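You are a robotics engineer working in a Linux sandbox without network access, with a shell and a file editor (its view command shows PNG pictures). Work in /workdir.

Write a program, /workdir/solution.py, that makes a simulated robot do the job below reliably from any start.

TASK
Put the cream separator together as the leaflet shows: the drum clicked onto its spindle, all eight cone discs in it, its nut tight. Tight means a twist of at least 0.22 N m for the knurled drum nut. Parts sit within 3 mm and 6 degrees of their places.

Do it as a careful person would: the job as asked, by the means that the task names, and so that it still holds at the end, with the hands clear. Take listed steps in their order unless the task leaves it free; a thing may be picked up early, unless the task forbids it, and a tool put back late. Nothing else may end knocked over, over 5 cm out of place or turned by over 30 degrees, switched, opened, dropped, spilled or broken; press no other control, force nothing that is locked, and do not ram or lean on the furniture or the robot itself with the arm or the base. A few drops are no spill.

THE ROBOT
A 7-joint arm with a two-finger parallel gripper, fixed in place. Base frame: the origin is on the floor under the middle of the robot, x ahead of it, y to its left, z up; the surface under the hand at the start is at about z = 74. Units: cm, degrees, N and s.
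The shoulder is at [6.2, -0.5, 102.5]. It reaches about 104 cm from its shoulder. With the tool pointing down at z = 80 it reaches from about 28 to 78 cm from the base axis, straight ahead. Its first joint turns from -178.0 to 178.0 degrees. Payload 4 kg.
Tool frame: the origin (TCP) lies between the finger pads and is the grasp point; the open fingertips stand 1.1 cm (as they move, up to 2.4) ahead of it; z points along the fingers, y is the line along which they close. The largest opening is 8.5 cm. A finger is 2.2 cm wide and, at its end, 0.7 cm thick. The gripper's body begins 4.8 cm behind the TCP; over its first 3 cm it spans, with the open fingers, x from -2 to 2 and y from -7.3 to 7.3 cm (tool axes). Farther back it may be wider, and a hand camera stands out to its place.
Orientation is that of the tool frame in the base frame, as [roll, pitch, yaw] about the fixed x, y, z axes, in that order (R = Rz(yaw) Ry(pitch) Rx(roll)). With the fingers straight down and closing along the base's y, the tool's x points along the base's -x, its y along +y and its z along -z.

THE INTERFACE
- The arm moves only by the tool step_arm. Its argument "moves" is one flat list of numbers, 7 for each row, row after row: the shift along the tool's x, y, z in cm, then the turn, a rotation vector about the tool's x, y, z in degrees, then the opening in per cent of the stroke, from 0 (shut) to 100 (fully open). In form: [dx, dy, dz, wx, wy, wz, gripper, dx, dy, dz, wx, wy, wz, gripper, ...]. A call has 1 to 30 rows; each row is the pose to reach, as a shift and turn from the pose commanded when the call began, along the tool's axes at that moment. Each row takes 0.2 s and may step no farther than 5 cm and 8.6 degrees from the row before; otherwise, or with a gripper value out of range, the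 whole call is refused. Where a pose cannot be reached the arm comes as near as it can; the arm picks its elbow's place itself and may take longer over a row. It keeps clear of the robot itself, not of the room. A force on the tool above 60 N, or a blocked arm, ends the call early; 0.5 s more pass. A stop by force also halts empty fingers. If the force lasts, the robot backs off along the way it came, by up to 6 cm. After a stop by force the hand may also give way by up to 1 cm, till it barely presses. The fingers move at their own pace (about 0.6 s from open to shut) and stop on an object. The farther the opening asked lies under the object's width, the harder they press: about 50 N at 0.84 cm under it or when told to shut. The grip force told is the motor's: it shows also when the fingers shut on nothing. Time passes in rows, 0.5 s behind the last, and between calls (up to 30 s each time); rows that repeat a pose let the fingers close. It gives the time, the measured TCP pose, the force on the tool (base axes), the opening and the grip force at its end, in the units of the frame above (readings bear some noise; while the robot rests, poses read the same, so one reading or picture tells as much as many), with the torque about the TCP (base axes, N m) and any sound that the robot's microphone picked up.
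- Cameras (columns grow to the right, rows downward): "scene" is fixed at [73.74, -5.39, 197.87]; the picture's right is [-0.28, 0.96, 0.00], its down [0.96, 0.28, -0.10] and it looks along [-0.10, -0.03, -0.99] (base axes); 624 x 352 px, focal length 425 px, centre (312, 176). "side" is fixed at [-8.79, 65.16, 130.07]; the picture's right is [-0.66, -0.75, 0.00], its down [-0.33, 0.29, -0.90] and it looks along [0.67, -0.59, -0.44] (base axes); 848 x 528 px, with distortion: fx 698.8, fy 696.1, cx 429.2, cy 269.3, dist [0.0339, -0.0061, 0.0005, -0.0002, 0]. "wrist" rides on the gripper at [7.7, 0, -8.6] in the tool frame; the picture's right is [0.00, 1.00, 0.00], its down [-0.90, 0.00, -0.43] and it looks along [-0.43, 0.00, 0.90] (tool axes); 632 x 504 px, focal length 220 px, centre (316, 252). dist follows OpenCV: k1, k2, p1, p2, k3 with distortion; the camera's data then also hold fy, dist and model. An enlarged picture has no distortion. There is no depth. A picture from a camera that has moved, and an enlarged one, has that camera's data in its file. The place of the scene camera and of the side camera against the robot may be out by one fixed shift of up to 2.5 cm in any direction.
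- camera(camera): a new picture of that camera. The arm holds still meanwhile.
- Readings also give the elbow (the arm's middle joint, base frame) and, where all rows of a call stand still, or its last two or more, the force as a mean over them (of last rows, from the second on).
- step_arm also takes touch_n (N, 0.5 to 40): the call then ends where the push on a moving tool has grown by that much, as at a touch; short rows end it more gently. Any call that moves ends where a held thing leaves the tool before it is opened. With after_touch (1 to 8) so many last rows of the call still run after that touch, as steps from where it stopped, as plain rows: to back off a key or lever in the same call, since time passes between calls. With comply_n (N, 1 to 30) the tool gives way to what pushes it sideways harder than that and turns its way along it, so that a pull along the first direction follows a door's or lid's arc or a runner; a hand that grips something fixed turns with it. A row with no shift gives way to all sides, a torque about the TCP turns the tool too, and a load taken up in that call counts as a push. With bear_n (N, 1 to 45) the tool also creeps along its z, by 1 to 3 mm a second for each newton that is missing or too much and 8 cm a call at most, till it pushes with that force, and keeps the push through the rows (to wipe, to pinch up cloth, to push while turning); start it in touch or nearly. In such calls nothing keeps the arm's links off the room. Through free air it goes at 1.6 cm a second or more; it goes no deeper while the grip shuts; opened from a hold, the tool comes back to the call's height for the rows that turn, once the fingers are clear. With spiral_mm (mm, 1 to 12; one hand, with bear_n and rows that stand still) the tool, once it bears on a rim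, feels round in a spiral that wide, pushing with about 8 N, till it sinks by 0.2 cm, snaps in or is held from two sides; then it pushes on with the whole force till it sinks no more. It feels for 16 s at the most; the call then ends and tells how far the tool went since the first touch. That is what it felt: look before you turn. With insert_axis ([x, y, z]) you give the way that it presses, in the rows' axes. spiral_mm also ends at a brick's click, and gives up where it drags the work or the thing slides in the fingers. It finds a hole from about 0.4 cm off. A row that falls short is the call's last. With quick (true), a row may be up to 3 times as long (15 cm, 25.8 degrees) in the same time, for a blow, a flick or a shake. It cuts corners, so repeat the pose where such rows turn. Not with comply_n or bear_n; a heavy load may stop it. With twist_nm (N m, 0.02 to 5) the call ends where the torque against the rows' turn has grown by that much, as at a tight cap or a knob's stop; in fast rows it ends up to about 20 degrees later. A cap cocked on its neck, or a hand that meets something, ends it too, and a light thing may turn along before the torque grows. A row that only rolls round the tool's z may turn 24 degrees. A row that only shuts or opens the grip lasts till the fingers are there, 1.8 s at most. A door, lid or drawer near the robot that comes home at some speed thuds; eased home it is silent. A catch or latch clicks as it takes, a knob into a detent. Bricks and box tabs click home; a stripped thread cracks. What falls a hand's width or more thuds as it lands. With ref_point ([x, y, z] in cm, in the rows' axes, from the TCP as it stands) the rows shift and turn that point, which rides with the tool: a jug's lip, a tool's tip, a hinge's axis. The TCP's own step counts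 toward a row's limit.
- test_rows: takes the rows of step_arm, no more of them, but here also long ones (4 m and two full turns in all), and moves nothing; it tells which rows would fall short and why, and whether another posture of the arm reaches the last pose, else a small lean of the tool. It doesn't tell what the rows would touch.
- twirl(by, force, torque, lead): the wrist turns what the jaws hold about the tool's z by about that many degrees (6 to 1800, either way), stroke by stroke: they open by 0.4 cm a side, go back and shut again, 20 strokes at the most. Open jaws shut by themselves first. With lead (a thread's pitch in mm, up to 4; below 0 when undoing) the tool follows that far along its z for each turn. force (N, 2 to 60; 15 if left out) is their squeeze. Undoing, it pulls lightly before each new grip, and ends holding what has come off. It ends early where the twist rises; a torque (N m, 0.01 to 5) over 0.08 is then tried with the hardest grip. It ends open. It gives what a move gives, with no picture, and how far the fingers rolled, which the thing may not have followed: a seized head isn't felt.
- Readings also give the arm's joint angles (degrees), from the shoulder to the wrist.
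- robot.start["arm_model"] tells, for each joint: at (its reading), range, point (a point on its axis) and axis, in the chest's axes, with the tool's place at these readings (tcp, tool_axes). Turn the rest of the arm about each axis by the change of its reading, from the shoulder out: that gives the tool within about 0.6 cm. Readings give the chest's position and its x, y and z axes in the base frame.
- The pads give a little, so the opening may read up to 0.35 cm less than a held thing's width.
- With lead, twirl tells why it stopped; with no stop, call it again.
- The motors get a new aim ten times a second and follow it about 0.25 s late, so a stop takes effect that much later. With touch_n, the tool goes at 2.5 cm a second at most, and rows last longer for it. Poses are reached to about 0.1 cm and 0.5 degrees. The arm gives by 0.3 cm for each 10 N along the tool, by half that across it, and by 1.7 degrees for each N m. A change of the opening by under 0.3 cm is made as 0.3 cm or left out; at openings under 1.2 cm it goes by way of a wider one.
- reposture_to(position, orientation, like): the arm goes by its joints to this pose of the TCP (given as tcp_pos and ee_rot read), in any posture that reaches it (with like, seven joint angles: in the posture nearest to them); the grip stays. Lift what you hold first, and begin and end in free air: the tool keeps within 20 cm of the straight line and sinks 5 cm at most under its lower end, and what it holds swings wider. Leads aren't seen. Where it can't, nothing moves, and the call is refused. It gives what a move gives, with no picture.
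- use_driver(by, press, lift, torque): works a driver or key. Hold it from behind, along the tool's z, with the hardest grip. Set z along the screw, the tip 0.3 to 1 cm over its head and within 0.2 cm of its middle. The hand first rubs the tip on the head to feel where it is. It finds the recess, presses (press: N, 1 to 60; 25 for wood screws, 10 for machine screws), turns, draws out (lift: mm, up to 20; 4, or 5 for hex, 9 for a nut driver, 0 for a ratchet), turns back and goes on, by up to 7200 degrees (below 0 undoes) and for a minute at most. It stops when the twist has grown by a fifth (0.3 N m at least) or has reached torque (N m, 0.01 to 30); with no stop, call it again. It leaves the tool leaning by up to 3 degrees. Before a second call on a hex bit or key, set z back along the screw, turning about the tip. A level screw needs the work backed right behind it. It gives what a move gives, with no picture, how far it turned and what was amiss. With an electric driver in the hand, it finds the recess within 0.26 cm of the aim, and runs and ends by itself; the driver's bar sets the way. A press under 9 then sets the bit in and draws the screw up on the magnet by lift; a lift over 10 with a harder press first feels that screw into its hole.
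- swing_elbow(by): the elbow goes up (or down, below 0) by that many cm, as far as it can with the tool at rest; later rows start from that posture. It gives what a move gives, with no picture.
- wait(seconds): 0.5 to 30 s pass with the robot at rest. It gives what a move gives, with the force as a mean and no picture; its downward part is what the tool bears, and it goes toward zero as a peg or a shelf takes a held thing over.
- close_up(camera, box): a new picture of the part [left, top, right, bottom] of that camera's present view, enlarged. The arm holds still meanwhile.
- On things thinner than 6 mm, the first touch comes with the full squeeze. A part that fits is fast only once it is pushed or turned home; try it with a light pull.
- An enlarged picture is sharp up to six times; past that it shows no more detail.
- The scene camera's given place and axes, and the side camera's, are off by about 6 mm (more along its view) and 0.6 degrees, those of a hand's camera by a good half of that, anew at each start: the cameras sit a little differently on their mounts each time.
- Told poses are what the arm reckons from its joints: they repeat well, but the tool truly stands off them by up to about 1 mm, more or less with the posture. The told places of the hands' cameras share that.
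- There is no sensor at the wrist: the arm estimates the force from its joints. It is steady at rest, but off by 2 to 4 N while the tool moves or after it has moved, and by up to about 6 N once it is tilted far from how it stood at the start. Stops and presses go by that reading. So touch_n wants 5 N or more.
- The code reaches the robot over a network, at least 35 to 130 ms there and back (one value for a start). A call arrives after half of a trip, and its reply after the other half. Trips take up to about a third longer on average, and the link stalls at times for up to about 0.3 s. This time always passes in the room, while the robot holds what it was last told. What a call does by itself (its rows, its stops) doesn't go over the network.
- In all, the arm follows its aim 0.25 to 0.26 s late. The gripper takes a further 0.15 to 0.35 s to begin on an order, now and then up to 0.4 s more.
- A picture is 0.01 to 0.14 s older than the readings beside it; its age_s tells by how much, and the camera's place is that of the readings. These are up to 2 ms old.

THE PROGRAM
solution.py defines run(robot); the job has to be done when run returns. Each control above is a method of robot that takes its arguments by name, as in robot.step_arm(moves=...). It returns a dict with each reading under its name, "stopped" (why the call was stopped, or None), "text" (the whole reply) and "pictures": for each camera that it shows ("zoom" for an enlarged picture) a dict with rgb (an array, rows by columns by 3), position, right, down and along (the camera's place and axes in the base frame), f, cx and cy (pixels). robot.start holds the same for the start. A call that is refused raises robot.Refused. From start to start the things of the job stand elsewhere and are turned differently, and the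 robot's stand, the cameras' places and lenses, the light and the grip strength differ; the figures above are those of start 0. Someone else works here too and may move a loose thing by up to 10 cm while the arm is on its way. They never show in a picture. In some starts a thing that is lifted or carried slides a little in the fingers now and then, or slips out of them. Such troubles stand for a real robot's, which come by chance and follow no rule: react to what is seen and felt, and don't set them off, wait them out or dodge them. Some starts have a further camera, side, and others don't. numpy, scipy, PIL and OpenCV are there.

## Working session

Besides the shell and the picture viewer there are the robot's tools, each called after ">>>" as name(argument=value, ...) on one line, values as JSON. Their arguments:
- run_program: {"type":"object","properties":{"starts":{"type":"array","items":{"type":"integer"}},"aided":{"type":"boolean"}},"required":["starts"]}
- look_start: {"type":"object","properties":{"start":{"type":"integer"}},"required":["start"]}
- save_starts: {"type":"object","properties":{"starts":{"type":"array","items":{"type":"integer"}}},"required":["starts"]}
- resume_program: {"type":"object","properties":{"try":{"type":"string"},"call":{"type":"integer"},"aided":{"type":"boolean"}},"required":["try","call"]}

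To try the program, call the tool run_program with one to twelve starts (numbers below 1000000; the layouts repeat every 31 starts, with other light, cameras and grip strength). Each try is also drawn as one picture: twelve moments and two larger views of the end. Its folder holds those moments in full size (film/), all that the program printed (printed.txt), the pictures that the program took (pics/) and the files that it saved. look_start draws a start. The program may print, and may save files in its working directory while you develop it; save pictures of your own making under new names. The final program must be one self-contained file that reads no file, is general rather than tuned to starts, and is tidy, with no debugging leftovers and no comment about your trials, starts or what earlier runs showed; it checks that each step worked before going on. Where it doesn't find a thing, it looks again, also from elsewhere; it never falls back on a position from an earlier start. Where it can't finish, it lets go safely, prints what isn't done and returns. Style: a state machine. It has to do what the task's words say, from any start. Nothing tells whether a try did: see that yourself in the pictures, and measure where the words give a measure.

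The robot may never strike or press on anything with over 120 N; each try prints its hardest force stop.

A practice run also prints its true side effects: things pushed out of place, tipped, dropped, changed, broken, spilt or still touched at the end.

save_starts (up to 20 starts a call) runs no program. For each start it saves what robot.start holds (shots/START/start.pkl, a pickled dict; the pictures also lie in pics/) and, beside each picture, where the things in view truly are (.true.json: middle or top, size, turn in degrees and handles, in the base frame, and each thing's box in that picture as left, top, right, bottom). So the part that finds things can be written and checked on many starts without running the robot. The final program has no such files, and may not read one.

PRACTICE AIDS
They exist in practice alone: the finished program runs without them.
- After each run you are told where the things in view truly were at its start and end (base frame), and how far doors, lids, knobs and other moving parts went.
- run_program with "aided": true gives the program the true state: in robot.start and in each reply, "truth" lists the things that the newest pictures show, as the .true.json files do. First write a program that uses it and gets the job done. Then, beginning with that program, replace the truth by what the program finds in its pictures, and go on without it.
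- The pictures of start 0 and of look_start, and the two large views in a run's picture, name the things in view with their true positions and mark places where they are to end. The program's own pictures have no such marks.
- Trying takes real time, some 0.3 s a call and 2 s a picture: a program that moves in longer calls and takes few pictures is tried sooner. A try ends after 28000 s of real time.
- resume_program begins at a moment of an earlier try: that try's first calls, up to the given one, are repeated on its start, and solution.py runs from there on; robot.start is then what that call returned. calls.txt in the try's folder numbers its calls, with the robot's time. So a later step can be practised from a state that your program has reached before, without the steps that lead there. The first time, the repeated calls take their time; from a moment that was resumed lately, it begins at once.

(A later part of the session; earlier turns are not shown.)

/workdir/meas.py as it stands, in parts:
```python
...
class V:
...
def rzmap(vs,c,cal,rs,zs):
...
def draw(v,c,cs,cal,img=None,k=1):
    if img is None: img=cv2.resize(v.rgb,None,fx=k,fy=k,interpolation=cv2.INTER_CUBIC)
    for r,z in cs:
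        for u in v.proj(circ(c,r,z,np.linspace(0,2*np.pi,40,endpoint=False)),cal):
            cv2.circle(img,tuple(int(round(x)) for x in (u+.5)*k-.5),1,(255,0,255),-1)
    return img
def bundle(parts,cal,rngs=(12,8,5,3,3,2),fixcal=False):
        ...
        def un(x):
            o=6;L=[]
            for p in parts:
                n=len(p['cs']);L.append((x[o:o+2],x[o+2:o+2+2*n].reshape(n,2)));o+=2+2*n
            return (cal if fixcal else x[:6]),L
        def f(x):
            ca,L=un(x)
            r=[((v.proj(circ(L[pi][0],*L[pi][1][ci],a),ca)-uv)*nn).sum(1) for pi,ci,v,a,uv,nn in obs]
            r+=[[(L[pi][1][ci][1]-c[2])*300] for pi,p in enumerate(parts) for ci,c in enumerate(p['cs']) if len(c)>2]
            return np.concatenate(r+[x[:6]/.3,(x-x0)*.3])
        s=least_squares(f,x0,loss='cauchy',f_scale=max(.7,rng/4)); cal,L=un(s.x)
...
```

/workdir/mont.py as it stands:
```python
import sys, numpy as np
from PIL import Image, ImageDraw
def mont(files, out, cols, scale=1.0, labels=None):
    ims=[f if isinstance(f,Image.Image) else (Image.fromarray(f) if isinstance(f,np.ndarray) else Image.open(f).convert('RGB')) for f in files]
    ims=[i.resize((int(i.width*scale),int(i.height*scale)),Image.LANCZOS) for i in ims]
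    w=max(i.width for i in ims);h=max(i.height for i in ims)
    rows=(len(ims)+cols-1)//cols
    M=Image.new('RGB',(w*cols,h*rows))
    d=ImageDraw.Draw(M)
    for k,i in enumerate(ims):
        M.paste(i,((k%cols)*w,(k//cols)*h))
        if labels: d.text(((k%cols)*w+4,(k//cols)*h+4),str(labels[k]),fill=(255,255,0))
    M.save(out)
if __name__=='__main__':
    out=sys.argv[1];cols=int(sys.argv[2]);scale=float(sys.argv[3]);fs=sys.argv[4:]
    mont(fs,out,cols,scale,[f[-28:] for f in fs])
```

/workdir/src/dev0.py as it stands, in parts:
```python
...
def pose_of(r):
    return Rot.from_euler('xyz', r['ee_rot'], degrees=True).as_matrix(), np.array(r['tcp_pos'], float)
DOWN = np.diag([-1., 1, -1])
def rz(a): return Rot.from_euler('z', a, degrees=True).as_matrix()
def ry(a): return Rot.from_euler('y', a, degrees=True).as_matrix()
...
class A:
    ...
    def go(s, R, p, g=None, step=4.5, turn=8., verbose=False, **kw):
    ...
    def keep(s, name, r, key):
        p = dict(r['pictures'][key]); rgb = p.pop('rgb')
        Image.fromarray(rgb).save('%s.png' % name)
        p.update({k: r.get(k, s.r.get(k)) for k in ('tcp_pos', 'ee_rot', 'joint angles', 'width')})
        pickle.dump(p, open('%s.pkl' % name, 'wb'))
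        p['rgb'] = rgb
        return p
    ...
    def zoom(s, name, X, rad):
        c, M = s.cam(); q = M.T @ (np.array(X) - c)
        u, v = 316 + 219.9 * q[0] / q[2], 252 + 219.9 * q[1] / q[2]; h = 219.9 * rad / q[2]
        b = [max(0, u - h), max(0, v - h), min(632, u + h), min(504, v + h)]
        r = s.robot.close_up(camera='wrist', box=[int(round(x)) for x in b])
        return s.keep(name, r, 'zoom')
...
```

```bash
cd /workdir; cat > m2.py <<'E'
from meas import *
from mont import mont
from scipy.ndimage import maximum_filter
d='runs/004_start0/'
L=lambda n,k:[V(d+n+'%d'%i) for i in k]
P=[dict(n='hous',v=L('hous',range(5)),c=[58.49,-2.79],cs=[(6.75,84.45),(5.51,83.65),(1.04,80.45),(.35,82.05)]),
dict(n='hood',v=L('hood',range(2)),c=[46.8,-24.4],cs=[(1.7,82.8,82.8),(3.45,79.3)]),
dict(n='cham',v=L('cham',range(2)),c=[51.1,-38.9],cs=[(6.75,77.8,77.8)]),
dict(n='ring',v=L('ring',range(2)),c=[62.4,26.8],cs=[(3.6,76.3,76.3)]),
]
cal=bundle(P,np.zeros(6),(20,14,10,7,5,3,3,2,2))
np.save('cal0.npy',cal)
def peaks(n,vs,c,rmax,zmax,k=12):
    rs=np.arange(.2,rmax,.02);zs=np.arange(73.8,74+zmax,.04)
    ms=rzmap(vs,c,cal,rs,zs); m=np.prod(ms,0)**(1/len(ms))
    print(n,[(round(float(rs[j]),2),round(float(zs[i]-74),2),round(float(m[i,j]),2)) for i,j in sorted(zip(*np.where((m==maximum_filter(m,9))&(m>.2))),key=lambda t:-m[t])[:k]])
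peaks('hous',P[0]['v'],P[0]['c'],8.5,12,16)
ims=[]
for p in P[:1]:
    for v in p['v']: ims.append(draw(v,p['c'],[c[:2] for c in p['cs']],cal))
mont(ims,'v/a.png',3)
E
python3 m2.py
```

```text
hous [58.46 -2.96]
   r 7.040 z 10.456 ['66/0.6', '90/0.4', '89/0.2', '88/0.3', '87/0.3']
   r 6.035 z 10.159 ['39/0.6', '31/0.7', '18/0.6', '30/0.6', '30/0.8']
   r 0.536 z 6.330 ['63/0.4', '63/0.5', '63/0.4', '50/0.1', '50/0.5']
   r 0.357 z 7.912 ['61/0.4', '90/0.4', '67/0.5', '90/0.1', '19/1.0']
hood [ 46.88 -24.59]
   r 1.524 z 9.033 ['90/0.2', '90/0.1']
   r 3.516 z 5.413 ['88/0.2', '72/0.2']
cham [ 51.16 -38.99]
   r 6.963 z 3.892 ['90/0.2', '88/0.2']
ring [62.58 26.65]
   r 3.754 z 1.880 ['90/0.1', '27/0.4']
cal [-0.186  0.171 -1.272 -0.072  0.058 -0.029]
hous [(7.04, 10.44, 0.87), (0.36, 7.96, 0.74), (1.14, 6.24, 0.68), (5.78, 9.6, 0.67), (0.54, 7.8, 0.67), (0.54, 6.32, 0.65), (6.46, 10.12, 0.61), (0.56, 6.8, 0.57), (6.42, 9.68, 0.56), (0.56, 5.16, 0.56), (0.54, 4.72, 0.55), (1.18, 5.56, 0.55), (7.4, 8.92, 0.55), (6.66, 9.36, 0.54), (0.58, 4.4, 0.54), (0.36, 4.8, 0.53)]
```

```bash
cd /workdir; python3 - <<'E'
s=open('meas.py').read()
s=s.replace("""n=len(p['cs']);L.append((x[o:o+2],x[o+2:o+2+2*n].reshape(n,2)));o+=2+2*n""","""n=len(p['cs']);q=x[o+2:o+2+2*n].reshape(n,2).copy()
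                for k,c in enumerate(p['cs']):
                    if len(c)>2:
                        if 'r' in c[2]: q[k,0]=c[0]
                        if 'z' in c[2]: q[k,1]=c[1]
                L.append((x[o:o+2],q));o+=2+2*n""")
s=s.replace("""            r+=[[(L[pi][1][ci][1]-c[2])*300] for pi,p in enumerate(parts) for ci,c in enumerate(p['cs']) if len(c)>2]\n""","")
open('meas.py','w').write(s)
E
cat > m2.py <<'E'
from meas import *
from mont import mont
from scipy.ndimage import maximum_filter
d='runs/004_start0/'
L=lambda n,k:[V(d+n+'%d'%i) for i in k]
P=[dict(n='hous',v=L('hous',range(5)),c=[58.49,-2.79],cs=[(6.75,84.45),(.35,82.05)]),
dict(n='hood',v=L('hood',range(2)),c=[46.8,-24.4],cs=[(1.75,82.8,'z'),(3.45,79.3,'r')]),
dict(n='cham',v=L('cham',range(2)),c=[51.1,-38.9],cs=[(6.75,77.8,'rz')]),
dict(n='ring',v=L('ring',range(2)),c=[62.4,26.8],cs=[(3.6,76.3,'rz')]),
]
cal=bundle(P,np.zeros(6),(20,14,10,7,5,3,3,2,2))
np.save('cal0.npy',cal)
ims=[]
for p in P:
    for v in p['v'][:2]: ims.append(draw(v,p['c'],[c[:2] for c in p['cs']],cal))
mont(ims,'v/a.png',4,0.7)
for v in P[0]['v']: print(v.f,v.cx,v.cy,v.rgb.shape, v.C, v.p['tcp_pos'])
E
python3 m2.py
```

```text
hous [58.46 -2.96]
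   r 6.903 z 10.379 ['87/0.2', '82/0.6', '89/0.2', '87/0.3', '81/0.3']
   r 0.358 z 7.923 ['72/0.2', '51/0.8', '84/0.4', '90/0.3', '53/0.7']
hood [ 46.85 -24.58]
   r 1.503 z 8.800 ['90/0.1', '11/0.7']
   r 3.450 z 5.378 ['87/0.3', '68/0.2']
cham [ 51.06 -39.02]
   r 6.750 z 3.800 ['32/0.4', '32/0.4']
ring [62.5  26.65]
   r 3.600 z 2.300 ['69/0.6', '85/0.4']
cal [-0.215  0.025 -0.71  -0.02   0.131 -0.119]
667.6 314.5 409.9 (504, 632, 3) [ 58.09  -2.68 110.16] [63.75, -2.62, 100.06]
659.7 314.5 411.0 (504, 632, 3) [ 46.03  -2.53 107.11] [55.59, -2.51, 100.67]
659.7 319.0 411.0 (504, 632, 3) [ 38.6   -2.62 101.49] [49.76, -2.52, 98.71]
640.6 321.8 425.3 (504, 632, 3) [ 47.43 -12.99 104.58] [54.6, -5.21, 99.82]
663.6 316.0 413.5 (504, 632, 3) [ 53.31  10.96 105.99] [56.74, 1.43, 100.46]
```

View /workdir/v/a.png

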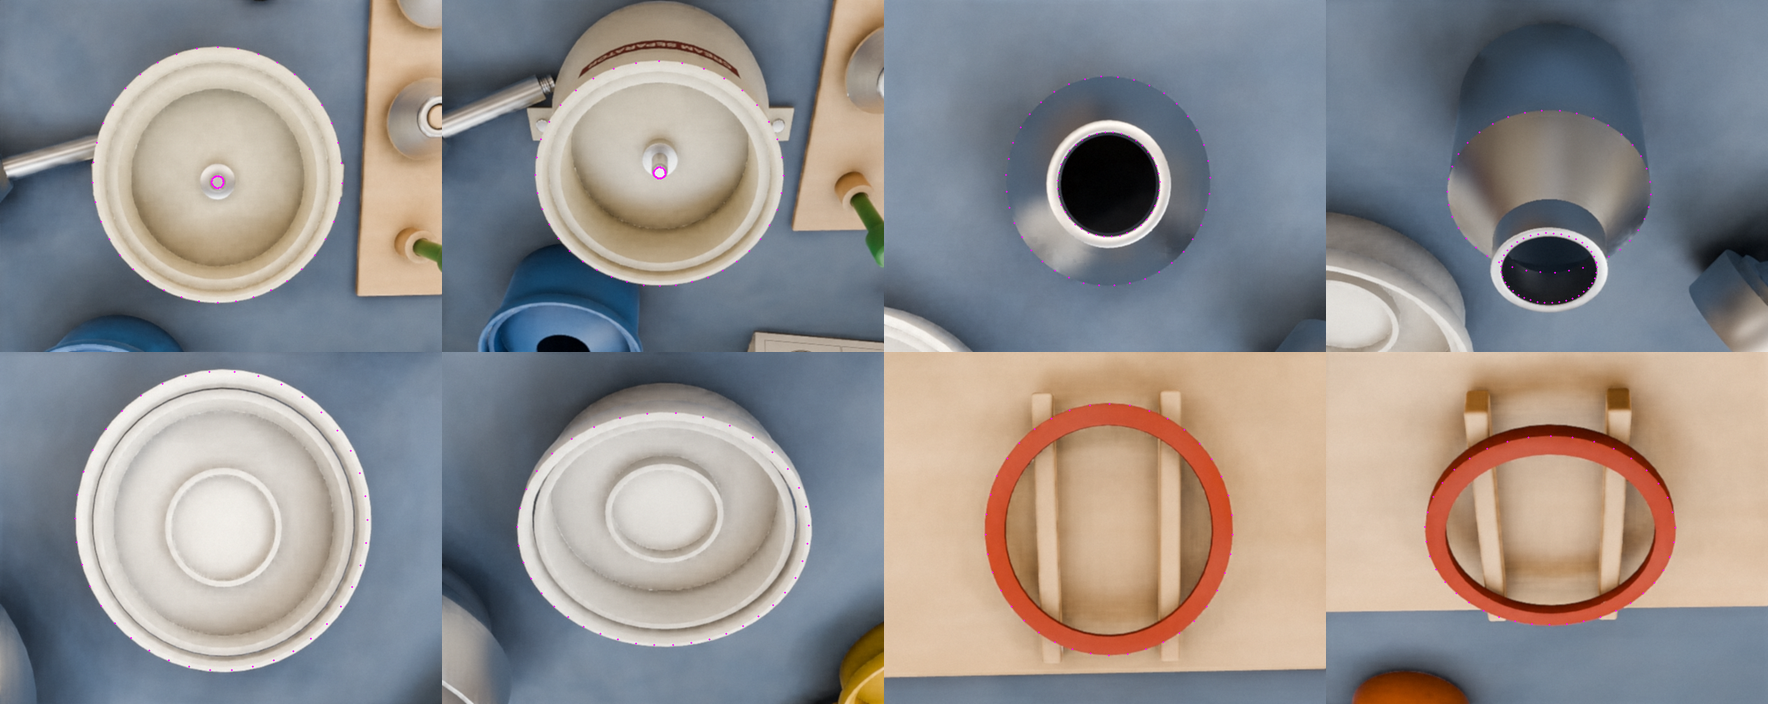

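```bash
cd /workdir; cat > src/dev1.py <<'E'
SH = np.array([6.0, 0, 102.5]); L1, L2, L3 = 42.1, 31.45, 30.95
def ik(R, p, swivel=0.):
    W = p - L3 * R[:, 2]; v = W - SH; d = np.linalg.norm(v)
    if d > L1 + L2 - .3: return None
    u = v / d; a = (L1 ** 2 - L2 ** 2 + d * d) / (2 * d); h = np.sqrt(max(L1 ** 2 - a * a, 0))
    up = np.array([0, 0, 1.]) - u[2] * u; up /= np.linalg.norm(up); s = np.radians(swivel)
    E = a * u + h * (np.cos(s) * up + np.sin(s) * np.cross(up, u))
    q1 = np.degrees(np.arctan2(E[1], E[0])); q2 = np.degrees(np.arccos(E[2] / L1))
    if E[:2] @ v[:2] < 0: q1 = (q1 + 360) % 360 - 180; q2 = -q2
    A = rz(q1) @ ry(q2); f = A.T @ (v - E) / L2
    q3 = -np.degrees(np.arctan2(f[1], f[0])); q4 = np.degrees(np.arccos(np.clip(f[2], -1, 1)))
    B = (A @ rz(-q3) @ ry(q4)).T @ R @ rz(180)
    q5 = -np.degrees(np.arctan2(B[1, 2], B[0, 2])); q6 = np.degrees(np.arccos(np.clip(B[2, 2], -1, 1)))
    C = (rz(-q5) @ ry(q6)).T @ B
    return np.array([q1, q2, q3, q4, q5, q6, -np.degrees(np.arctan2(C[1, 0], C[0, 0]))])
def jump(a, R, p, sw=0):
    q = ik(R, np.array(p, float), sw); t = a.r['time']
    if q is None: print('no ik', p); return False
    try:
        a.r = a.robot.reposture_to(position=[float(x) for x in p], orientation=[float(x) for x in Rot.from_matrix(R).as_euler('xyz', degrees=True)], like=[float(x) for x in q])
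    except a.robot.Refused as e:
        print('refused', e, np.round(q)); return False
    R1, p1 = pose_of(a.r)
    print('jump dt=%.1f' % (a.r['time'] - t), np.round(p, 1), 'err', np.round(p1 - p, 2), np.round(Rot.from_matrix(R.T @ R1).as_rotvec(degrees=True), 1), a.r['stopped'], np.round(q), np.round(np.array(a.r['joint angles']) - q, 1), a.r['contact_force'])
    return True
def vpose(X, dist, az, tilt, off=-12):
    R = rz(az) @ DOWN @ ry(tilt); c = np.array(X) - dist * (R @ ry(off) @ [0, 0, 1])
    return R, c - R @ [7.65, 0, -8.65]
E
cat src/dev0.py src/dev1.py > solution.py; cat >> solution.py <<'E'
def run(robot):
    a = A(robot); t0=time.time()
    jump(a, rz(180)@DOWN, [50, 0, 112]); print(a.r['text'])
    H = [58.45, -2.8, 83]
    n=0
    for (az, tilt, d) in [(180,0,17),(180,0,32),(90,0,17),(90,0,32),(20,0,32),(20,0,17),(-20,0,17),(-90,0,17),(-90,0,32),(-20,-30,24),(-90,-30,24),(180,-10,20),(90,-30,24),(180,25,24)]:
        if jump(a, *vpose(H, d, az, tilt)):
            a.zoom('hous%d' % n, H, 8.5); n+=1
    R,p = vpose(H,20,180,0)
    a.go(R,p)
    for k in range(4): a.go(R,p)
    for k in range(3):
        a.r=robot.wait(seconds=1); print(a.r['tcp_pos'],a.r['ee_rot'],a.r['contact_force'])
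    for dx in (.05,.05,.1,.1,-.05,-.05,-.1,-.1,.2,-.2):
        a.r=robot.step_arm(moves=[dx,0,0,0,0,0,100]); print(dx,a.r['tcp_pos'],a.r['ee_rot'],a.r['contact_force'],a.r['time'])
    print(robot.test_rows(moves=[40,0,0,0,0,0,100]))
    # gripper pictures
    jump(a, rz(48.5+90)@DOWN, [35, 26, 105])
    s=robot.start['pictures']['side']
    def sz(name,X,rad):
        q=np.array([s['right'],s['down'],s['along']])@(np.array(X)-s['position']); u,v=s['cx']+s['f']*q[0]/q[2],s['cy']+s['f']*q[1]/q[2]; h=s['f']*rad/q[2]
        a.keep(name,robot.close_up(camera='side',box=[int(max(0,u-h)),int(max(0,v-h)),int(u+h),int(v+h)]),'zoom')
    for g in (100,50,0):
        a.r=robot.step_arm(moves=[0,0,0,0,0,0,g]); print(g,a.r['width'],a.r['grasp_force'],a.r['time']); sz('g%d'%g,[35,26,111],11); a.keep('w%d'%g,robot.camera(camera='wrist'),'wrist')
    jump(a, rz(48.5)@DOWN, [35, 26, 105]); sz('gs',[35,26,113],13)
    for g in (10,20,30,40,60,70,80,90,100):
        a.r=robot.step_arm(moves=[0,0,0,0,0,0,g]); print(g,a.r['width'],a.r['grasp_force'],a.r['time'])
    a.g=100
    for nm,X,rad,d in [('drum',[56.5,-14.5,76],7.5,24),('hood',[46.8,-24.4,78.4],6,26),('cham',[51.1,-38.9,76],8.5,24),('tank',[45.8,-57,79],10,25),('cream',[72.8,-35.1,76],11,25),('milk',[77,-10.3,79],11,26),('nut',[43.5,1,75],3,22),('float',[73.4,21.2,75],3.5,24),('disc',[45.4,28.5,77],4,22),('ring',[62.4,26.8,76],5,22),('neck',[62.2,37.3,78],4,22),('plug',[62.7,12,79],6,26)]:
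        az0 = np.degrees(np.arctan2(X[1],X[0]-6)); n=0
        R,p=pose_of(a.r); a.go(R,[p[0],p[1],101])
        vs=[(180,20),(90,-25),(-90,-25),(-20,-35)] if X[0]<62 else [(-20,-15),(-20,-38),(-60,-30),(60,-30)]
        if nm=='tank': vs=[(180,35),(-20,-25),(-60,-30),(60,-30)]
        for (az,tilt) in vs:
            R,p=vpose(X,d,az0+az,tilt)
            if jump(a,R,[p[0],p[1],101]):
                a.go(R,p); a.zoom('%s%d' % (nm,n), X, rad); n+=1; a.go(R,[p[0],p[1],101])
    print(time.time()-t0)
E
```

```text
(no output)
```

>>> run_program(starts=[0])

```text
start 0: the program ran to its end; ended at 557 s after 273 calls; force stops 0; side effects: none; picture: runs/005_start0/film.png
truly, at the start (base frame, cm): rubber ring middle [62.4, 26.8, 76.0], turned -89.0 degrees; cone disc middle [45.2, 37.0, 77.1], turned -89.0 degrees; cone disc middle [45.4, 28.5, 77.1], turned -89.0 degrees; cone disc middle [45.6, 20.0, 77.1], turned -89.0 degrees; cone disc middle [45.8, 11.5, 77.1], turned -89.0 degrees; cone disc middle [53.7, 37.2, 77.1], turned -89.0 degrees; cone disc middle [53.9, 28.7, 77.1], turned -89.0 degrees; cone disc middle [54.1, 20.2, 77.1], turned -89.0 degrees; cone disc middle [54.3, 11.7, 77.1], turned -89.0 degrees; necked disc middle [62.2, 37.3, 77.8], turned -89.0 degrees; drum hood middle [46.8, -24.4, 78.4], turned 42.0 degrees; milk spout middle [77.0, -10.3, 78.2], turned 109.0 degrees; cream spout middle [72.8, -35.1, 75.8], turned -2.0 degrees; float chamber middle [51.1, -38.9, 75.9], turned -99.0 degrees; float middle [73.4, 21.2, 75.1], turned -116.0 degrees; milk tank middle [45.8, -57.0, 78.2], turned -92.0 degrees
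truly, at the end (base frame, cm): rubber ring middle [62.4, 26.8, 76.0], turned -89.0 degrees; cone disc middle [45.2, 37.0, 77.1], turned -89.0 degrees; cone disc middle [45.4, 28.5, 77.1], turned -89.0 degrees; cone disc middle [45.6, 20.0, 77.1], turned -89.0 degrees; cone disc middle [45.8, 11.5, 77.1], turned -89.0 degrees; cone disc middle [53.7, 37.2, 77.1], turned -89.0 degrees; cone disc middle [53.9, 28.7, 77.1], turned -89.0 degrees; cone disc middle [54.1, 20.2, 77.1], turned -89.0 degrees; cone disc middle [54.3, 11.7, 77.1], turned -89.0 degrees; necked disc middle [62.2, 37.3, 77.8], turned -89.0 degrees; drum hood middle [46.8, -24.4, 78.4], turned 42.0 degrees; milk spout middle [77.0, -10.3, 78.2], turned 109.0 degrees; cream spout middle [72.8, -35.1, 75.8], turned -2.0 degrees; float chamber middle [51.1, -38.9, 75.9], turned -99.0 degrees; float middle [73.4, 21.2, 75.1], turned -116.0 degrees; milk tank middle [45.8, -57.0, 78.2], turned -92.0 degrees
4] 8.47 []
jump dt=10.5 [ 62.4  33.5 101. ] err [0.01 0.01 0.01] [-0.2 -0.  -0.3] None [ 17.  44.  -0.  55. -30.  75. -97.] [ 0.4  0.1  1.1 -0.3 -0.8  0.6  0.7] [1.9, -1.0, 2.1]
go t=517.5 [62.43 33.54 90.68] err [-0.   -0.02 -0.01] [ 0.19 -0.1   0.15] None [17.2, 48.4, -0.3, 66.0, -33.2, 62.0, -89.0] [3.3, -1.2, 2.8] 8.47 []
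go t=518.9 [ 62.43  33.54 101.  ] err [-0.02  0.05  0.03] [0.19 0.2  0.15] None [18.1, 43.6, 1.5, 55.6, -31.0, 75.2, -97.1] [1.3, -1.5, 2.3] 8.47 []
go t=519.6 [ 62.41  33.59 101.  ] err [ 0.02 -0.02  0.01] [-0.1 -0.2  0. ] None [18.0, 43.7, 1.4, 55.6, -31.1, 75.2, -97.0] [0.8, -1.4, 3.0] 8.47 []
jump dt=13.3 [ 60.5  12.3 101. ] err [-0.04  0.03 -0.03] [-0.1 -0.2 -0.1] None [ 16.  26.   0.  81.   7.  59. 153.] [-1.8 -0.1 -2.5  0.2  1.4 -0.3 -0.9] [0.5, -0.2, 2.1]
go t=533.9 [60.55 12.3  95.79] err [-0.01  0.04  0.03] [0.26 0.1  0.24] None [14.4, 28.9, -2.5, 86.7, 9.6, 51.3, 150.0] [0.4, -0.4, 1.7] 8.47 []
go t=535.1 [ 60.55  12.3  101.  ] err [ 0.   -0.1   0.01] [-0.04 -0.   -0.15] None [13.5, 26.2, -3.6, 81.2, 9.1, 59.3, 151.8] [0.3, -1.8, 2.4] 8.47 []
jump dt=3.0 [ 54.2  13.2 101. ] err [ 0.01 -0.01 -0.03] [ 0.  -0.1 -0.2] None [ 28.  11.   0. 115.  46.  30. 108.] [ 0.7 -0.   0.9 -0.  -0.2 -0.2  0.4] [-0.4, 2.6, 3.5]
go t=539.1 [54.22 13.2  93.61] err [-0.06  0.01  0.02] [-0.09  0.3   0.28] None [42.5, 18.8, 18.2, 122.4, 62.5, 16.5, 87.6] [-1.0, 0.9, 1.0] 8.47 []
go t=540.3 [ 54.22  13.2  101.  ] err [-0.01  0.04  0.06] [ 0.11 -0.3  -0.12] None [30.2, 10.7, 2.1, 115.2, 46.4, 30.0, 107.8] [-0.5, 0.6, -1.3] 8.47 []
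jump dt=2.7 [ 58.4  16.8 101. ] err [-0.    0.04 -0.06] [-0.1  0.1 -0.1] None [34. 30.  0. 80. 32. 68. 86.] [-0.2  0.  -0.  -0.1 -0.1 -0.1  0.3] [0.0, -0.1, 2.0]
go t=544.0 [58.39 16.8  94.66] err [-0.04 -0.08  0.1 ] [-0.13  0.   -0.04] None [34.2, 33.8, 0.7, 86.5, 34.5, 59.8, 80.7] [1.2, 2.0, 1.9] 8.47 []
go t=545.2 [ 58.39  16.8  101.  ] err [0.02 0.04 0.01] [0.12 0.1  0.39] None [33.4, 30.4, -0.7, 79.9, 32.4, 68.7, 85.8] [0.0, -0.4, 0.4] 8.47 []
jump dt=9.3 [ 60.7   5.9 101. ] err [-0.02 -0.03 -0.02] [0.2 0.1 0. ] None [-10.  30.   0.  80. -32.  68. -86.] [ 0.6 -0.2  1.1  0.2 -0.4 -0.   0.4] [-0.9, 1.0, 1.9]
go t=555.5 [60.7   5.87 94.66] err [-0.02  0.01 -0.04] [-0.22 -0.2   0.13] None [-10.3, 34.2, 0.1, 86.2, -35.1, 60.5, -79.8] [2.4, 0.6, 1.7] 8.47 []
go t=556.7 [ 60.7    5.87 101.  ] err [-0.02  0.01  0.07] [ 0.08  0.3  -0.39] None [-9.1, 30.2, 1.5, 80.1, -32.6, 68.8, -85.4] [1.1, 1.6, 3.0] 8.47 []
269.6148624420166
```

```bash
cd /workdir; d=runs/$(ls runs | tail -1); echo $d; head -62 $d/printed.txt | cut -c1-230; grep -E 'refused|no ik' $d/printed.txt | cut -c1-250
```

```text
runs/005_start0
jump dt=7.8 [ 50   0 112] err [-0.03  0.02 -0.02] [ 0.1 -0.  -0.1] None [ 0. 17. -0. 72. -0. 90. -0.] [-0.3  0.1 -0.1 -0.1  0.   0.   0.3] [-0.3, -0.6, 2.3]
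time: 7.8
tcp_pos: [49.97, 0.02, 111.98]
ee_rot: [-179.9, 0.0, 0.1]
contact_force: [-0.3, -0.6, 2.3]
wrist_torque: [0.01, 0.14, 0.1]
width: 8.52
grasp_force: 0.0
joint angles: [-0.3, 17.4, -0.1, 72.1, 0.0, 90.5, 0.3]
elbow: [18.58, -0.6, 142.59]
chest position: [0.01, -0.0, 102.47]
chest axes: [[1.0, 0.0, 0.0], [0.0, 1.0, 0.0], [0.0, 0.0, 1.0]]
jump dt=2.4 [54.3 -2.8 91. ] err [ 0.01 -0.    0.02] [ 0.1 -0.1 -0.2] None [-3. 31.  0. 91. -0. 58.  3.] [ 0.   0.   0.3 -0.3 -0.3  0.2  0.6] [1.7, 0.3, 4.0]
jump dt=2.4 [ 57.5  -2.8 105.7] err [-0.   -0.02 -0.02] [ 0.1 -0.  -0.2] None [-3. 29. -0. 66.  0. 85.  3.] [ 0.2  0.   0.7 -0.1 -0.4  0.1  0.6] [-0.5, -1.9, 1.6]
jump dt=5.7 [58.4  1.3 91. ] err [ 0.02 -0.04 -0.06] [-0.1 -0.2 -0.3] None [  1.  36.  -0.  82.   0.  62. -91.] [ 1.   0.   2.1 -0.1 -1.6  0.2  1.7] [0.5, -1.7, 4.7]
jump dt=2.2 [ 58.4  -1.8 105.7] err [ 0.03 -0.03  0.01] [-0.  -0.2 -0.2] None [ -2.  30.   0.  64.  -0.  86. -88.] [ 0.6 -0.   1.5 -0.1 -1.   0.1  1.1] [0.8, -1.1, 1.2]
jump dt=4.5 [ 59.4  -2.5 105.7] err [0.02 0.01 0.02] [-0.   0.  -0.2] None [  -3.   32.    0.   62.   -0.   87. -157.] [ 0.6  0.1  1.5 -0.2 -0.7  0.2  0.9] [1.3, -0.7, 3.3]
jump dt=2.0 [62.3 -1.4 91. ] err [ 0.05  0.01 -0.04] [ 0.   0.1 -0.2] None [  -1.   41.    0.   73.   -0.   67. -159.] [ 1.3  0.1  2.8 -0.2 -1.9  0.2  1.7] [2.0, -1.4, 3.9]
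jump dt=17.0 [62.3 -4.2 91. ] err [ 0.03 -0.   -0.03] [ 0.  -0.1  0.2] None [ -4.  41.   0.  72.  -0.  67. 164.] [-1.8  0.1 -3.2 -0.1  2.3 -0.1 -1.7] [0.9, -1.8, 2.1]
jump dt=4.4 [58.4 -6.9 91. ] err [-0.03  0.02  0.  ] [-0.  -0.2 -0.1] None [-8. 36.  0. 81. -0. 63. 98.] [-0.4  0.  -0.7  0.   0.7  0.1 -0.4] [2.0, -1.9, 0.3]
jump dt=2.1 [ 58.4  -3.8 105.7] err [-0.01  0.07  0.04] [-0.  -0.3 -0.2] None [-4. 30.  0. 64. -0. 86. 94.] [-0.9  0.  -1.7 -0.2  1.1  0.  -0.5] [2.0, -1.0, 1.1]
jump dt=4.0 [53.6 -1.1 97.2] err [-0.03  0.    0.  ] [-0.1 -0.1 -0.2] None [  7.  12.  -0. 117.  30.  27. 129.] [-3.7  0.1 -4.1 -0.   1.8  0.3 -1.4] [-0.2, 0.7, 0.7]
jump dt=4.3 [58.4  2.3 97.2] err [ 0.    0.01 -0.01] [-0.  -0.   0.1] None [19. 38.  0. 73. 29. 80. 63.] [-0.3  0.  -0.4 -0.2  0.2  0.1 -0.1] [1.5, -0.5, 4.0]
jump dt=4.0 [56.9 -2.8 94.4] err [-0.01 -0.01 -0.02] [ 0.1  0.1 -0. ] None [-3. 39.  0. 70.  1. 81.  3.] [ 0.3 -0.1  1.   0.2 -0.7 -0.1  0.7] [1.2, -0.6, 0.8]
jump dt=4.2 [58.4 -7.9 97.2] err [-0.04 -0.06  0.04] [-0.1  0.3 -0.1] None [-24.  41.  -0.  68. -27.  85. -60.] [ 1.  -0.   2.1 -0.2 -0.8  0.6  0.8] [2.9, 0.3, 0.2]
jump dt=4.5 [49.8 -2.8 95.3] err [-0.02  0.01  0.05] [0.1 0.1 0.3] None [ -5.  10.   0. 121.  -5.  24.  10.] [-3.4  0.  -3.6 -0.   1.4 -0.1 -1.3] [-0.4, 1.1, 0.4]
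go t=73.1 [54.96 -2.8  93.91] err [-0.02 -0.02  0.02] [-0.2 -0.1 -0.2] None [-1.6, 29.8, 2.7, 86.8, -1.3, 63.5, 4.7] [0.3, -1.0, 5.0] 8.52 []
go t=73.9 [54.96 -2.8  93.91] err [ 0.    0.04 -0.04] [-0.2 -0.2 -0.2] None [-1.5, 29.9, 2.7, 86.8, -1.2, 63.5, 4.6] [0.5, 0.3, 4.4] 8.52 []
go t=74.6 [54.96 -2.8  93.91] err [ 0.03 -0.06 -0.04] [0.4 0.2 0.3] None [-2.1, 29.7, 2.6, 87.1, -1.9, 63.0, 4.9] [0.5, 1.0, 3.0] 8.52 []
go t=75.4 [54.96 -2.8  93.91] err [ 0.    0.04 -0.03] [-0.3 -0.1 -0.2] None [-1.5, 29.9, 2.7, 86.8, -1.2, 63.5, 4.6] [1.0, 1.1, 2.2] 8.52 []
go t=76.2 [54.96 -2.8  93.91] err [ 0.03 -0.01  0.1 ] [0.4 0.2 0.3] None [-2.0, 29.7, 2.6, 86.9, -1.9, 63.3, 4.8] [1.1, 0.5, 3.2] 8.52 []
[54.99, -2.81, 93.92] [-179.8, 0.0, -0.1] [1.4, 0.7, 3.2]
[54.99, -2.8, 93.92] [-179.8, 0.0, -0.1] [1.4, 0.7, 3.1]
[54.99, -2.81, 93.92] [-179.8, 0.0, -0.1] [1.4, 0.5, 3.2]
0.05 [54.99, -2.81, 93.92] [-179.8, 0.0, -0.1] [1.4, 0.7, 3.2] 81.6
0.05 [55.08, -2.78, 93.94] [-179.8, 0.0, -0.1] [1.6, 0.6, 3.8] 82.4
0.1 [55.14, -2.76, 93.9] [-179.8, 0.0, -0.1] [1.4, 0.1, 3.3] 83.1
0.1 [55.25, -2.86, 93.91] [-179.8, 0.0, -0.1] [1.2, 0.6, 2.3] 83.9
-0.05 [55.25, -2.84, 93.91] [-179.8, 0.0, -0.1] [1.1, 0.6, 2.3] 84.7
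-0.05 [55.15, -2.76, 93.93] [-179.8, 0.0, -0.1] [1.5, 0.2, 2.8] 85.4
-0.1 [55.03, -2.79, 93.95] [-179.8, 0.0, -0.1] [1.7, 0.2, 2.7] 86.2
-0.1 [54.96, -2.84, 93.96] [-179.8, 0.0, -0.1] [1.9, -0.5, 2.5] 87.0
0.2 [55.17, -2.76, 93.94] [-179.8, 0.0, -0.1] [1.3, -0.9, 2.7] 87.7
-0.2 [54.95, -2.83, 93.96] [-179.8, -0.1, -0.1] [2.7, -0.1, 2.7] 88.5
{'stopped': None, 'text': 'would fall short: row 1 (row 1: joint 4 at its end (1 is at the shoulder); short by 18.9 cm and 0.0 degrees; no clear posture reaches the last pose from here)', 'would fall short': 'row 1 (row 1: joint 4
jump dt=5.2 [ 35  26 105] err [-0.06  0.04 -0.03] [-0.2 -0.1 -0.1] None [ 42.  12.  -0.  93.   0.  76. -83.] [-0.7  0.2 -0.6 -0.2 -0.   0.2  0.2] [-0.3, -0.7, 3.3]
100 8.52 0.2 94.5
50 4.27 0.1 96.3
0 0.0 33.9 98.2
jump dt=5.8 [ 35  26 105] err [-0.02  0.01  0.01] [ 0.1 -0.2 -0.2] None [  42.   12.   -0.   93.    0.   76. -173.] [ 2.  -0.2  2.7  0.2 -0.4 -0.2  0.8] [1.3, -1.2, 4.0]
10 0.79 0.1 105.3
20 1.68 0.0 106.4
30 2.59 0.0 107.6
40 3.41 0.0 108.6
60 5.09 0.1 109.9
70 6.0 0.0 111.1
80 6.79 0.0 112.2
90 7.68 0.1 113.4
100 8.47 0.0 114.6
go t=115.3 [ 34.99  26.01 101.  ] err [ 0.03  0.   -0.04] [-0.   0.1 -0. ] None [43.9, 13.2, 2.6, 98.3, -0.5, 68.4, -172.5] [2.3, -1.4, 1.5] 8.47 []
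jump dt=9.5 [ 49.2 -12.4 101. ] err [0.01 0.04 0.05] [-0.   0.1  0.4] None [-16.   9.   0. 108.   0.  43.  -0.] [ 1.3 -0.1  1.7 -0.  -0.5  0.   0.3] [1.8, 0.1, 1.6]
go t=126.0 [ 49.22 -12.41  89.02] err [-0.02 -0.06 -0.08] [ 0.14 -0.   -0.11] None [-15.6, 19.6, 1.1, 120.4, -2.2, 20.0, 2.7] [-0.8, -0.9, 3.1] 8.47 []
```

```bash
cd /workdir; cat > m3.py <<'E'
from meas import *
from mont import mont
import glob
from scipy.ndimage import maximum_filter
d='runs/005_start0/'
L=lambda n:[V(f[:-4]) for f in sorted(glob.glob(d+n+'[0-9]*.png'))]
P=[dict(n='hous',v=L('hous'),c=[58.45,-2.8],cs=[(6.85,84.4),(.35,82.0)])]
cal=bundle(P,np.zeros(6),(20,14,10,7,5,3,3,2,2))
np.save('cal0.npy',cal)
for v in P[0]['v']:
    Q=[dict(n=v.name[-6:],v=[v],c=P[0]['c'],cs=[(*c[:2],'rz') for c in P[0]['cs'][:1]])]
    import io,contextlib
    with contextlib.redirect_stdout(io.StringIO()): bundle(Q,cal,(4,3,2),True)
    print(np.round(Q[0]['c']-P[0]['c'],3),end=' ')
print()
def peaks(n,vs,c,rmax,zmax,k=12,z0=-.2):
    rs=np.arange(.2,rmax,.02);zs=np.arange(74+z0,74+zmax,.04)
    ms=rzmap(vs,c,cal,rs,zs); m=np.prod(ms,0)**(1/len(ms))
    print(n,[(round(float(rs[j]),2),round(float(zs[i]-74),2),round(float(m[i,j]),2)) for i,j in sorted(zip(*np.where((m==maximum_filter(m,9))&(m>.2))),key=lambda t:-m[t])[:k]])
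    return m
peaks('hous',P[0]['v'],P[0]['c'],8.5,11,14)
for n,c,cs,rm,zm in [('hood',[46.8,-24.4],[(3.45,79.4)],4,9.5),('cham',[51.1,-38.9],[(6.8,77.8)],7.5,4.5),('tank',[45.8,-57],[(8.25,82.5)],9,9),('cream',[72.8,-35.1],[(6.8,77.6)],7.5,4.5),('milk',[77,-10.3],[(6.8,82.4)],7.5,9),('ring',[62.4,26.8],[(3.6,76.3)],4,3),('disc',[45.4,28.5],[(.8,78.2)],3.2,5),('neck',[62.2,37.3],[(.8,79.7)],3.2,6.5),('float',[73.4,21.2],[(2.4,76.1)],3,3)]:
    vs=L(n)
    if n in('cream',): c=[72.8-1.95*np.cos(np.radians(-92)),-35.1-1.95*np.sin(np.radians(-92))]
    if n in('milk',): c=[77-1.95*np.cos(np.radians(19)),-10.3-1.95*np.sin(np.radians(19))]
    Q=[dict(n=n,v=vs,c=c,cs=cs)]; bundle(Q,cal,(12,8,5,3,2),True)
    peaks(n,vs,Q[0]['c'],rm,zm,10)
E
python3 m3.py | grep -v '^cal'; python3 -c "
import numpy as np; print(np.load('/workdir/cal0.npy'))"; d=runs/005_start0; python3 mont.py v/a.png 3 0.75 $d/g100.png $d/g0.png $d/gs.png $d/w100.png $d/w50.png $d/w0.png $d/drum?.png
```

```text
hous [58.46 -2.91]
   r 6.808 z 10.417 ['90/0.3', '87/0.3', '87/0.5', '88/0.1', '33/0.8', '87/0.2', '80/0.4', '50/0.7', '90/0.3', '89/0.4', '86/0.3', '76/0.4', '77/0.3', '89/0.2']
   r 0.364 z 7.948 ['54/0.4', '87/0.5', '38/0.3', '67/0.3', '62/0.5', '73/0.3', '65/0.5', '39/0.6', '67/0.3', '48/0.5', '65/0.3', '41/0.6', '84/0.3', '70/0.5']
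[-0.012  0.005] [-0.008 -0.005] [-0.008 -0.007] [ 0.001 -0.001] [-0.013 -0.032] [-0.008 -0.003] [-0.001  0.023] [ 0.034 -0.023] [-0.011 -0.004] [-0.002  0.004] [-0.015 -0.002] [0.001 0.025] [-0.001 -0.023] [0.002 0.   ] 
hous [(6.8, 10.4, 0.86), (1.1, 6.36, 0.68), (0.36, 7.92, 0.68), (0.5, 7.84, 0.65), (5.6, 9.6, 0.62), (6.26, 10.08, 0.6), (0.56, 6.84, 0.57), (5.54, 6.08, 0.55), (6.28, 9.48, 0.52), (1.04, 5.48, 0.52), (6.1, 9.8, 0.48), (5.94, 10.16, 0.47), (0.78, 5.88, 0.47), (0.52, 8.88, 0.45)]
hood [ 46.87 -24.54]
   r 3.407 z 5.392 ['72/0.4', '29/0.8', '78/0.3', '57/0.2']
hood [(1.48, 8.88, 0.92), (1.8, 8.88, 0.83), (1.64, 8.68, 0.64), (3.4, 5.36, 0.58), (1.8, 7.56, 0.55), (1.52, 7.24, 0.42), (1.14, 9.44, 0.33), (2.58, 4.04, 0.31), (2.5, 4.36, 0.3), (1.96, 6.6, 0.3)]
cham [ 51.13 -38.95]
   r 6.713 z 3.914 ['90/0.4', '84/0.5', '86/0.2', '88/0.3']
cham [(6.72, 3.92, 0.87), (6.08, 3.12, 0.77), (2.94, 1.08, 0.75), (2.66, 1.08, 0.68), (6.0, 3.48, 0.62), (2.7, 0.68, 0.6), (5.7, 3.08, 0.57), (3.02, 0.52, 0.56), (6.06, 0.0, 0.53), (6.02, 4.44, 0.52)]
tank [ 45.75 -57.12]
   r 8.117 z 8.409 ['47/0.3', '52/0.6', '40/0.5', '48/0.4']
tank [(0.7, 2.0, 0.79), (8.12, 8.36, 0.75), (7.9, 8.6, 0.75), (0.9, 1.8, 0.74), (0.34, 1.0, 0.65), (0.44, 1.16, 0.64), (0.22, 0.8, 0.64), (8.14, 3.92, 0.63), (0.2, 1.24, 0.63), (0.6, 1.36, 0.62)]
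cream [ 72.9  -33.27]
   r 6.719 z 3.704 ['87/0.1', '82/0.4', '85/0.4', '88/0.4']
cream [(2.28, 0.36, 0.88), (6.72, 3.72, 0.87), (6.1, 2.88, 0.79), (6.26, 3.4, 0.75), (5.7, 2.88, 0.74), (6.24, 3.12, 0.71), (6.76, 3.0, 0.69), (6.4, 3.2, 0.69), (6.5, 3.92, 0.69), (6.62, 2.52, 0.68)]
milk [ 75.24 -11.07]
   r 6.715 z 8.478 ['81/0.5', '86/0.4', '69/0.7', '86/0.4']
milk [(2.28, 7.48, 0.9), (5.7, 7.68, 0.83), (6.72, 8.48, 0.82), (6.1, 7.72, 0.75), (6.26, 8.2, 0.73), (6.42, 8.04, 0.7), (5.88, 7.92, 0.69), (6.4, 8.76, 0.65), (5.92, 8.52, 0.62), (6.62, 7.32, 0.61)]
ring [62.48 26.71]
   r 3.545 z 2.383 ['79/0.4', '84/0.4', '68/0.7', '69/0.2']
ring [(3.54, 2.4, 0.83), (2.98, 2.4, 0.81), (3.54, 1.92, 0.56), (3.36, 1.64, 0.54), (2.38, 0.68, 0.38), (3.08, 2.8, 0.37), (2.92, 2.92, 0.36), (2.18, 1.24, 0.35), (2.4, 0.2, 0.35), (2.94, 1.0, 0.34)]
disc [45.46 28.38]
   r 0.861 z 4.286 ['76/0.5', '90/0.5', '90/0.1', '90/0.3']
disc [(0.86, 4.28, 0.91), (0.7, 4.2, 0.86), (1.24, 4.28, 0.7), (1.28, 3.84, 0.55), (2.7, 2.44, 0.54), (2.74, 2.16, 0.46), (0.82, 3.4, 0.45), (0.54, 2.76, 0.4), (0.78, 3.12, 0.4), (0.72, 2.56, 0.35)]
neck [62.27 37.24]
   r 0.858 z 5.758 ['44/0.8', '84/0.4', '77/0.6', '86/0.2']
neck [(0.86, 5.76, 0.88), (1.24, 5.76, 0.74), (2.7, 2.4, 0.61), (1.38, 3.92, 0.47), (0.32, 4.6, 0.4), (0.22, 5.0, 0.39), (0.56, 6.4, 0.35), (0.42, 6.48, 0.34), (0.2, 6.44, 0.34), (1.4, 4.32, 0.32)]
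float [73.48 21.09]
   r 2.404 z 2.077 ['16/0.6', '65/0.1', '46/0.4', '86/0.2']
float [(2.4, 2.08, 0.72), (2.2, 2.28, 0.64), (2.42, 0.28, 0.38), (2.44, 1.16, 0.28), (2.92, 0.84, 0.21)]
[-0.09347399 -0.01828051 -0.39311996  0.00205924 -0.0455531  -0.07072746]
```

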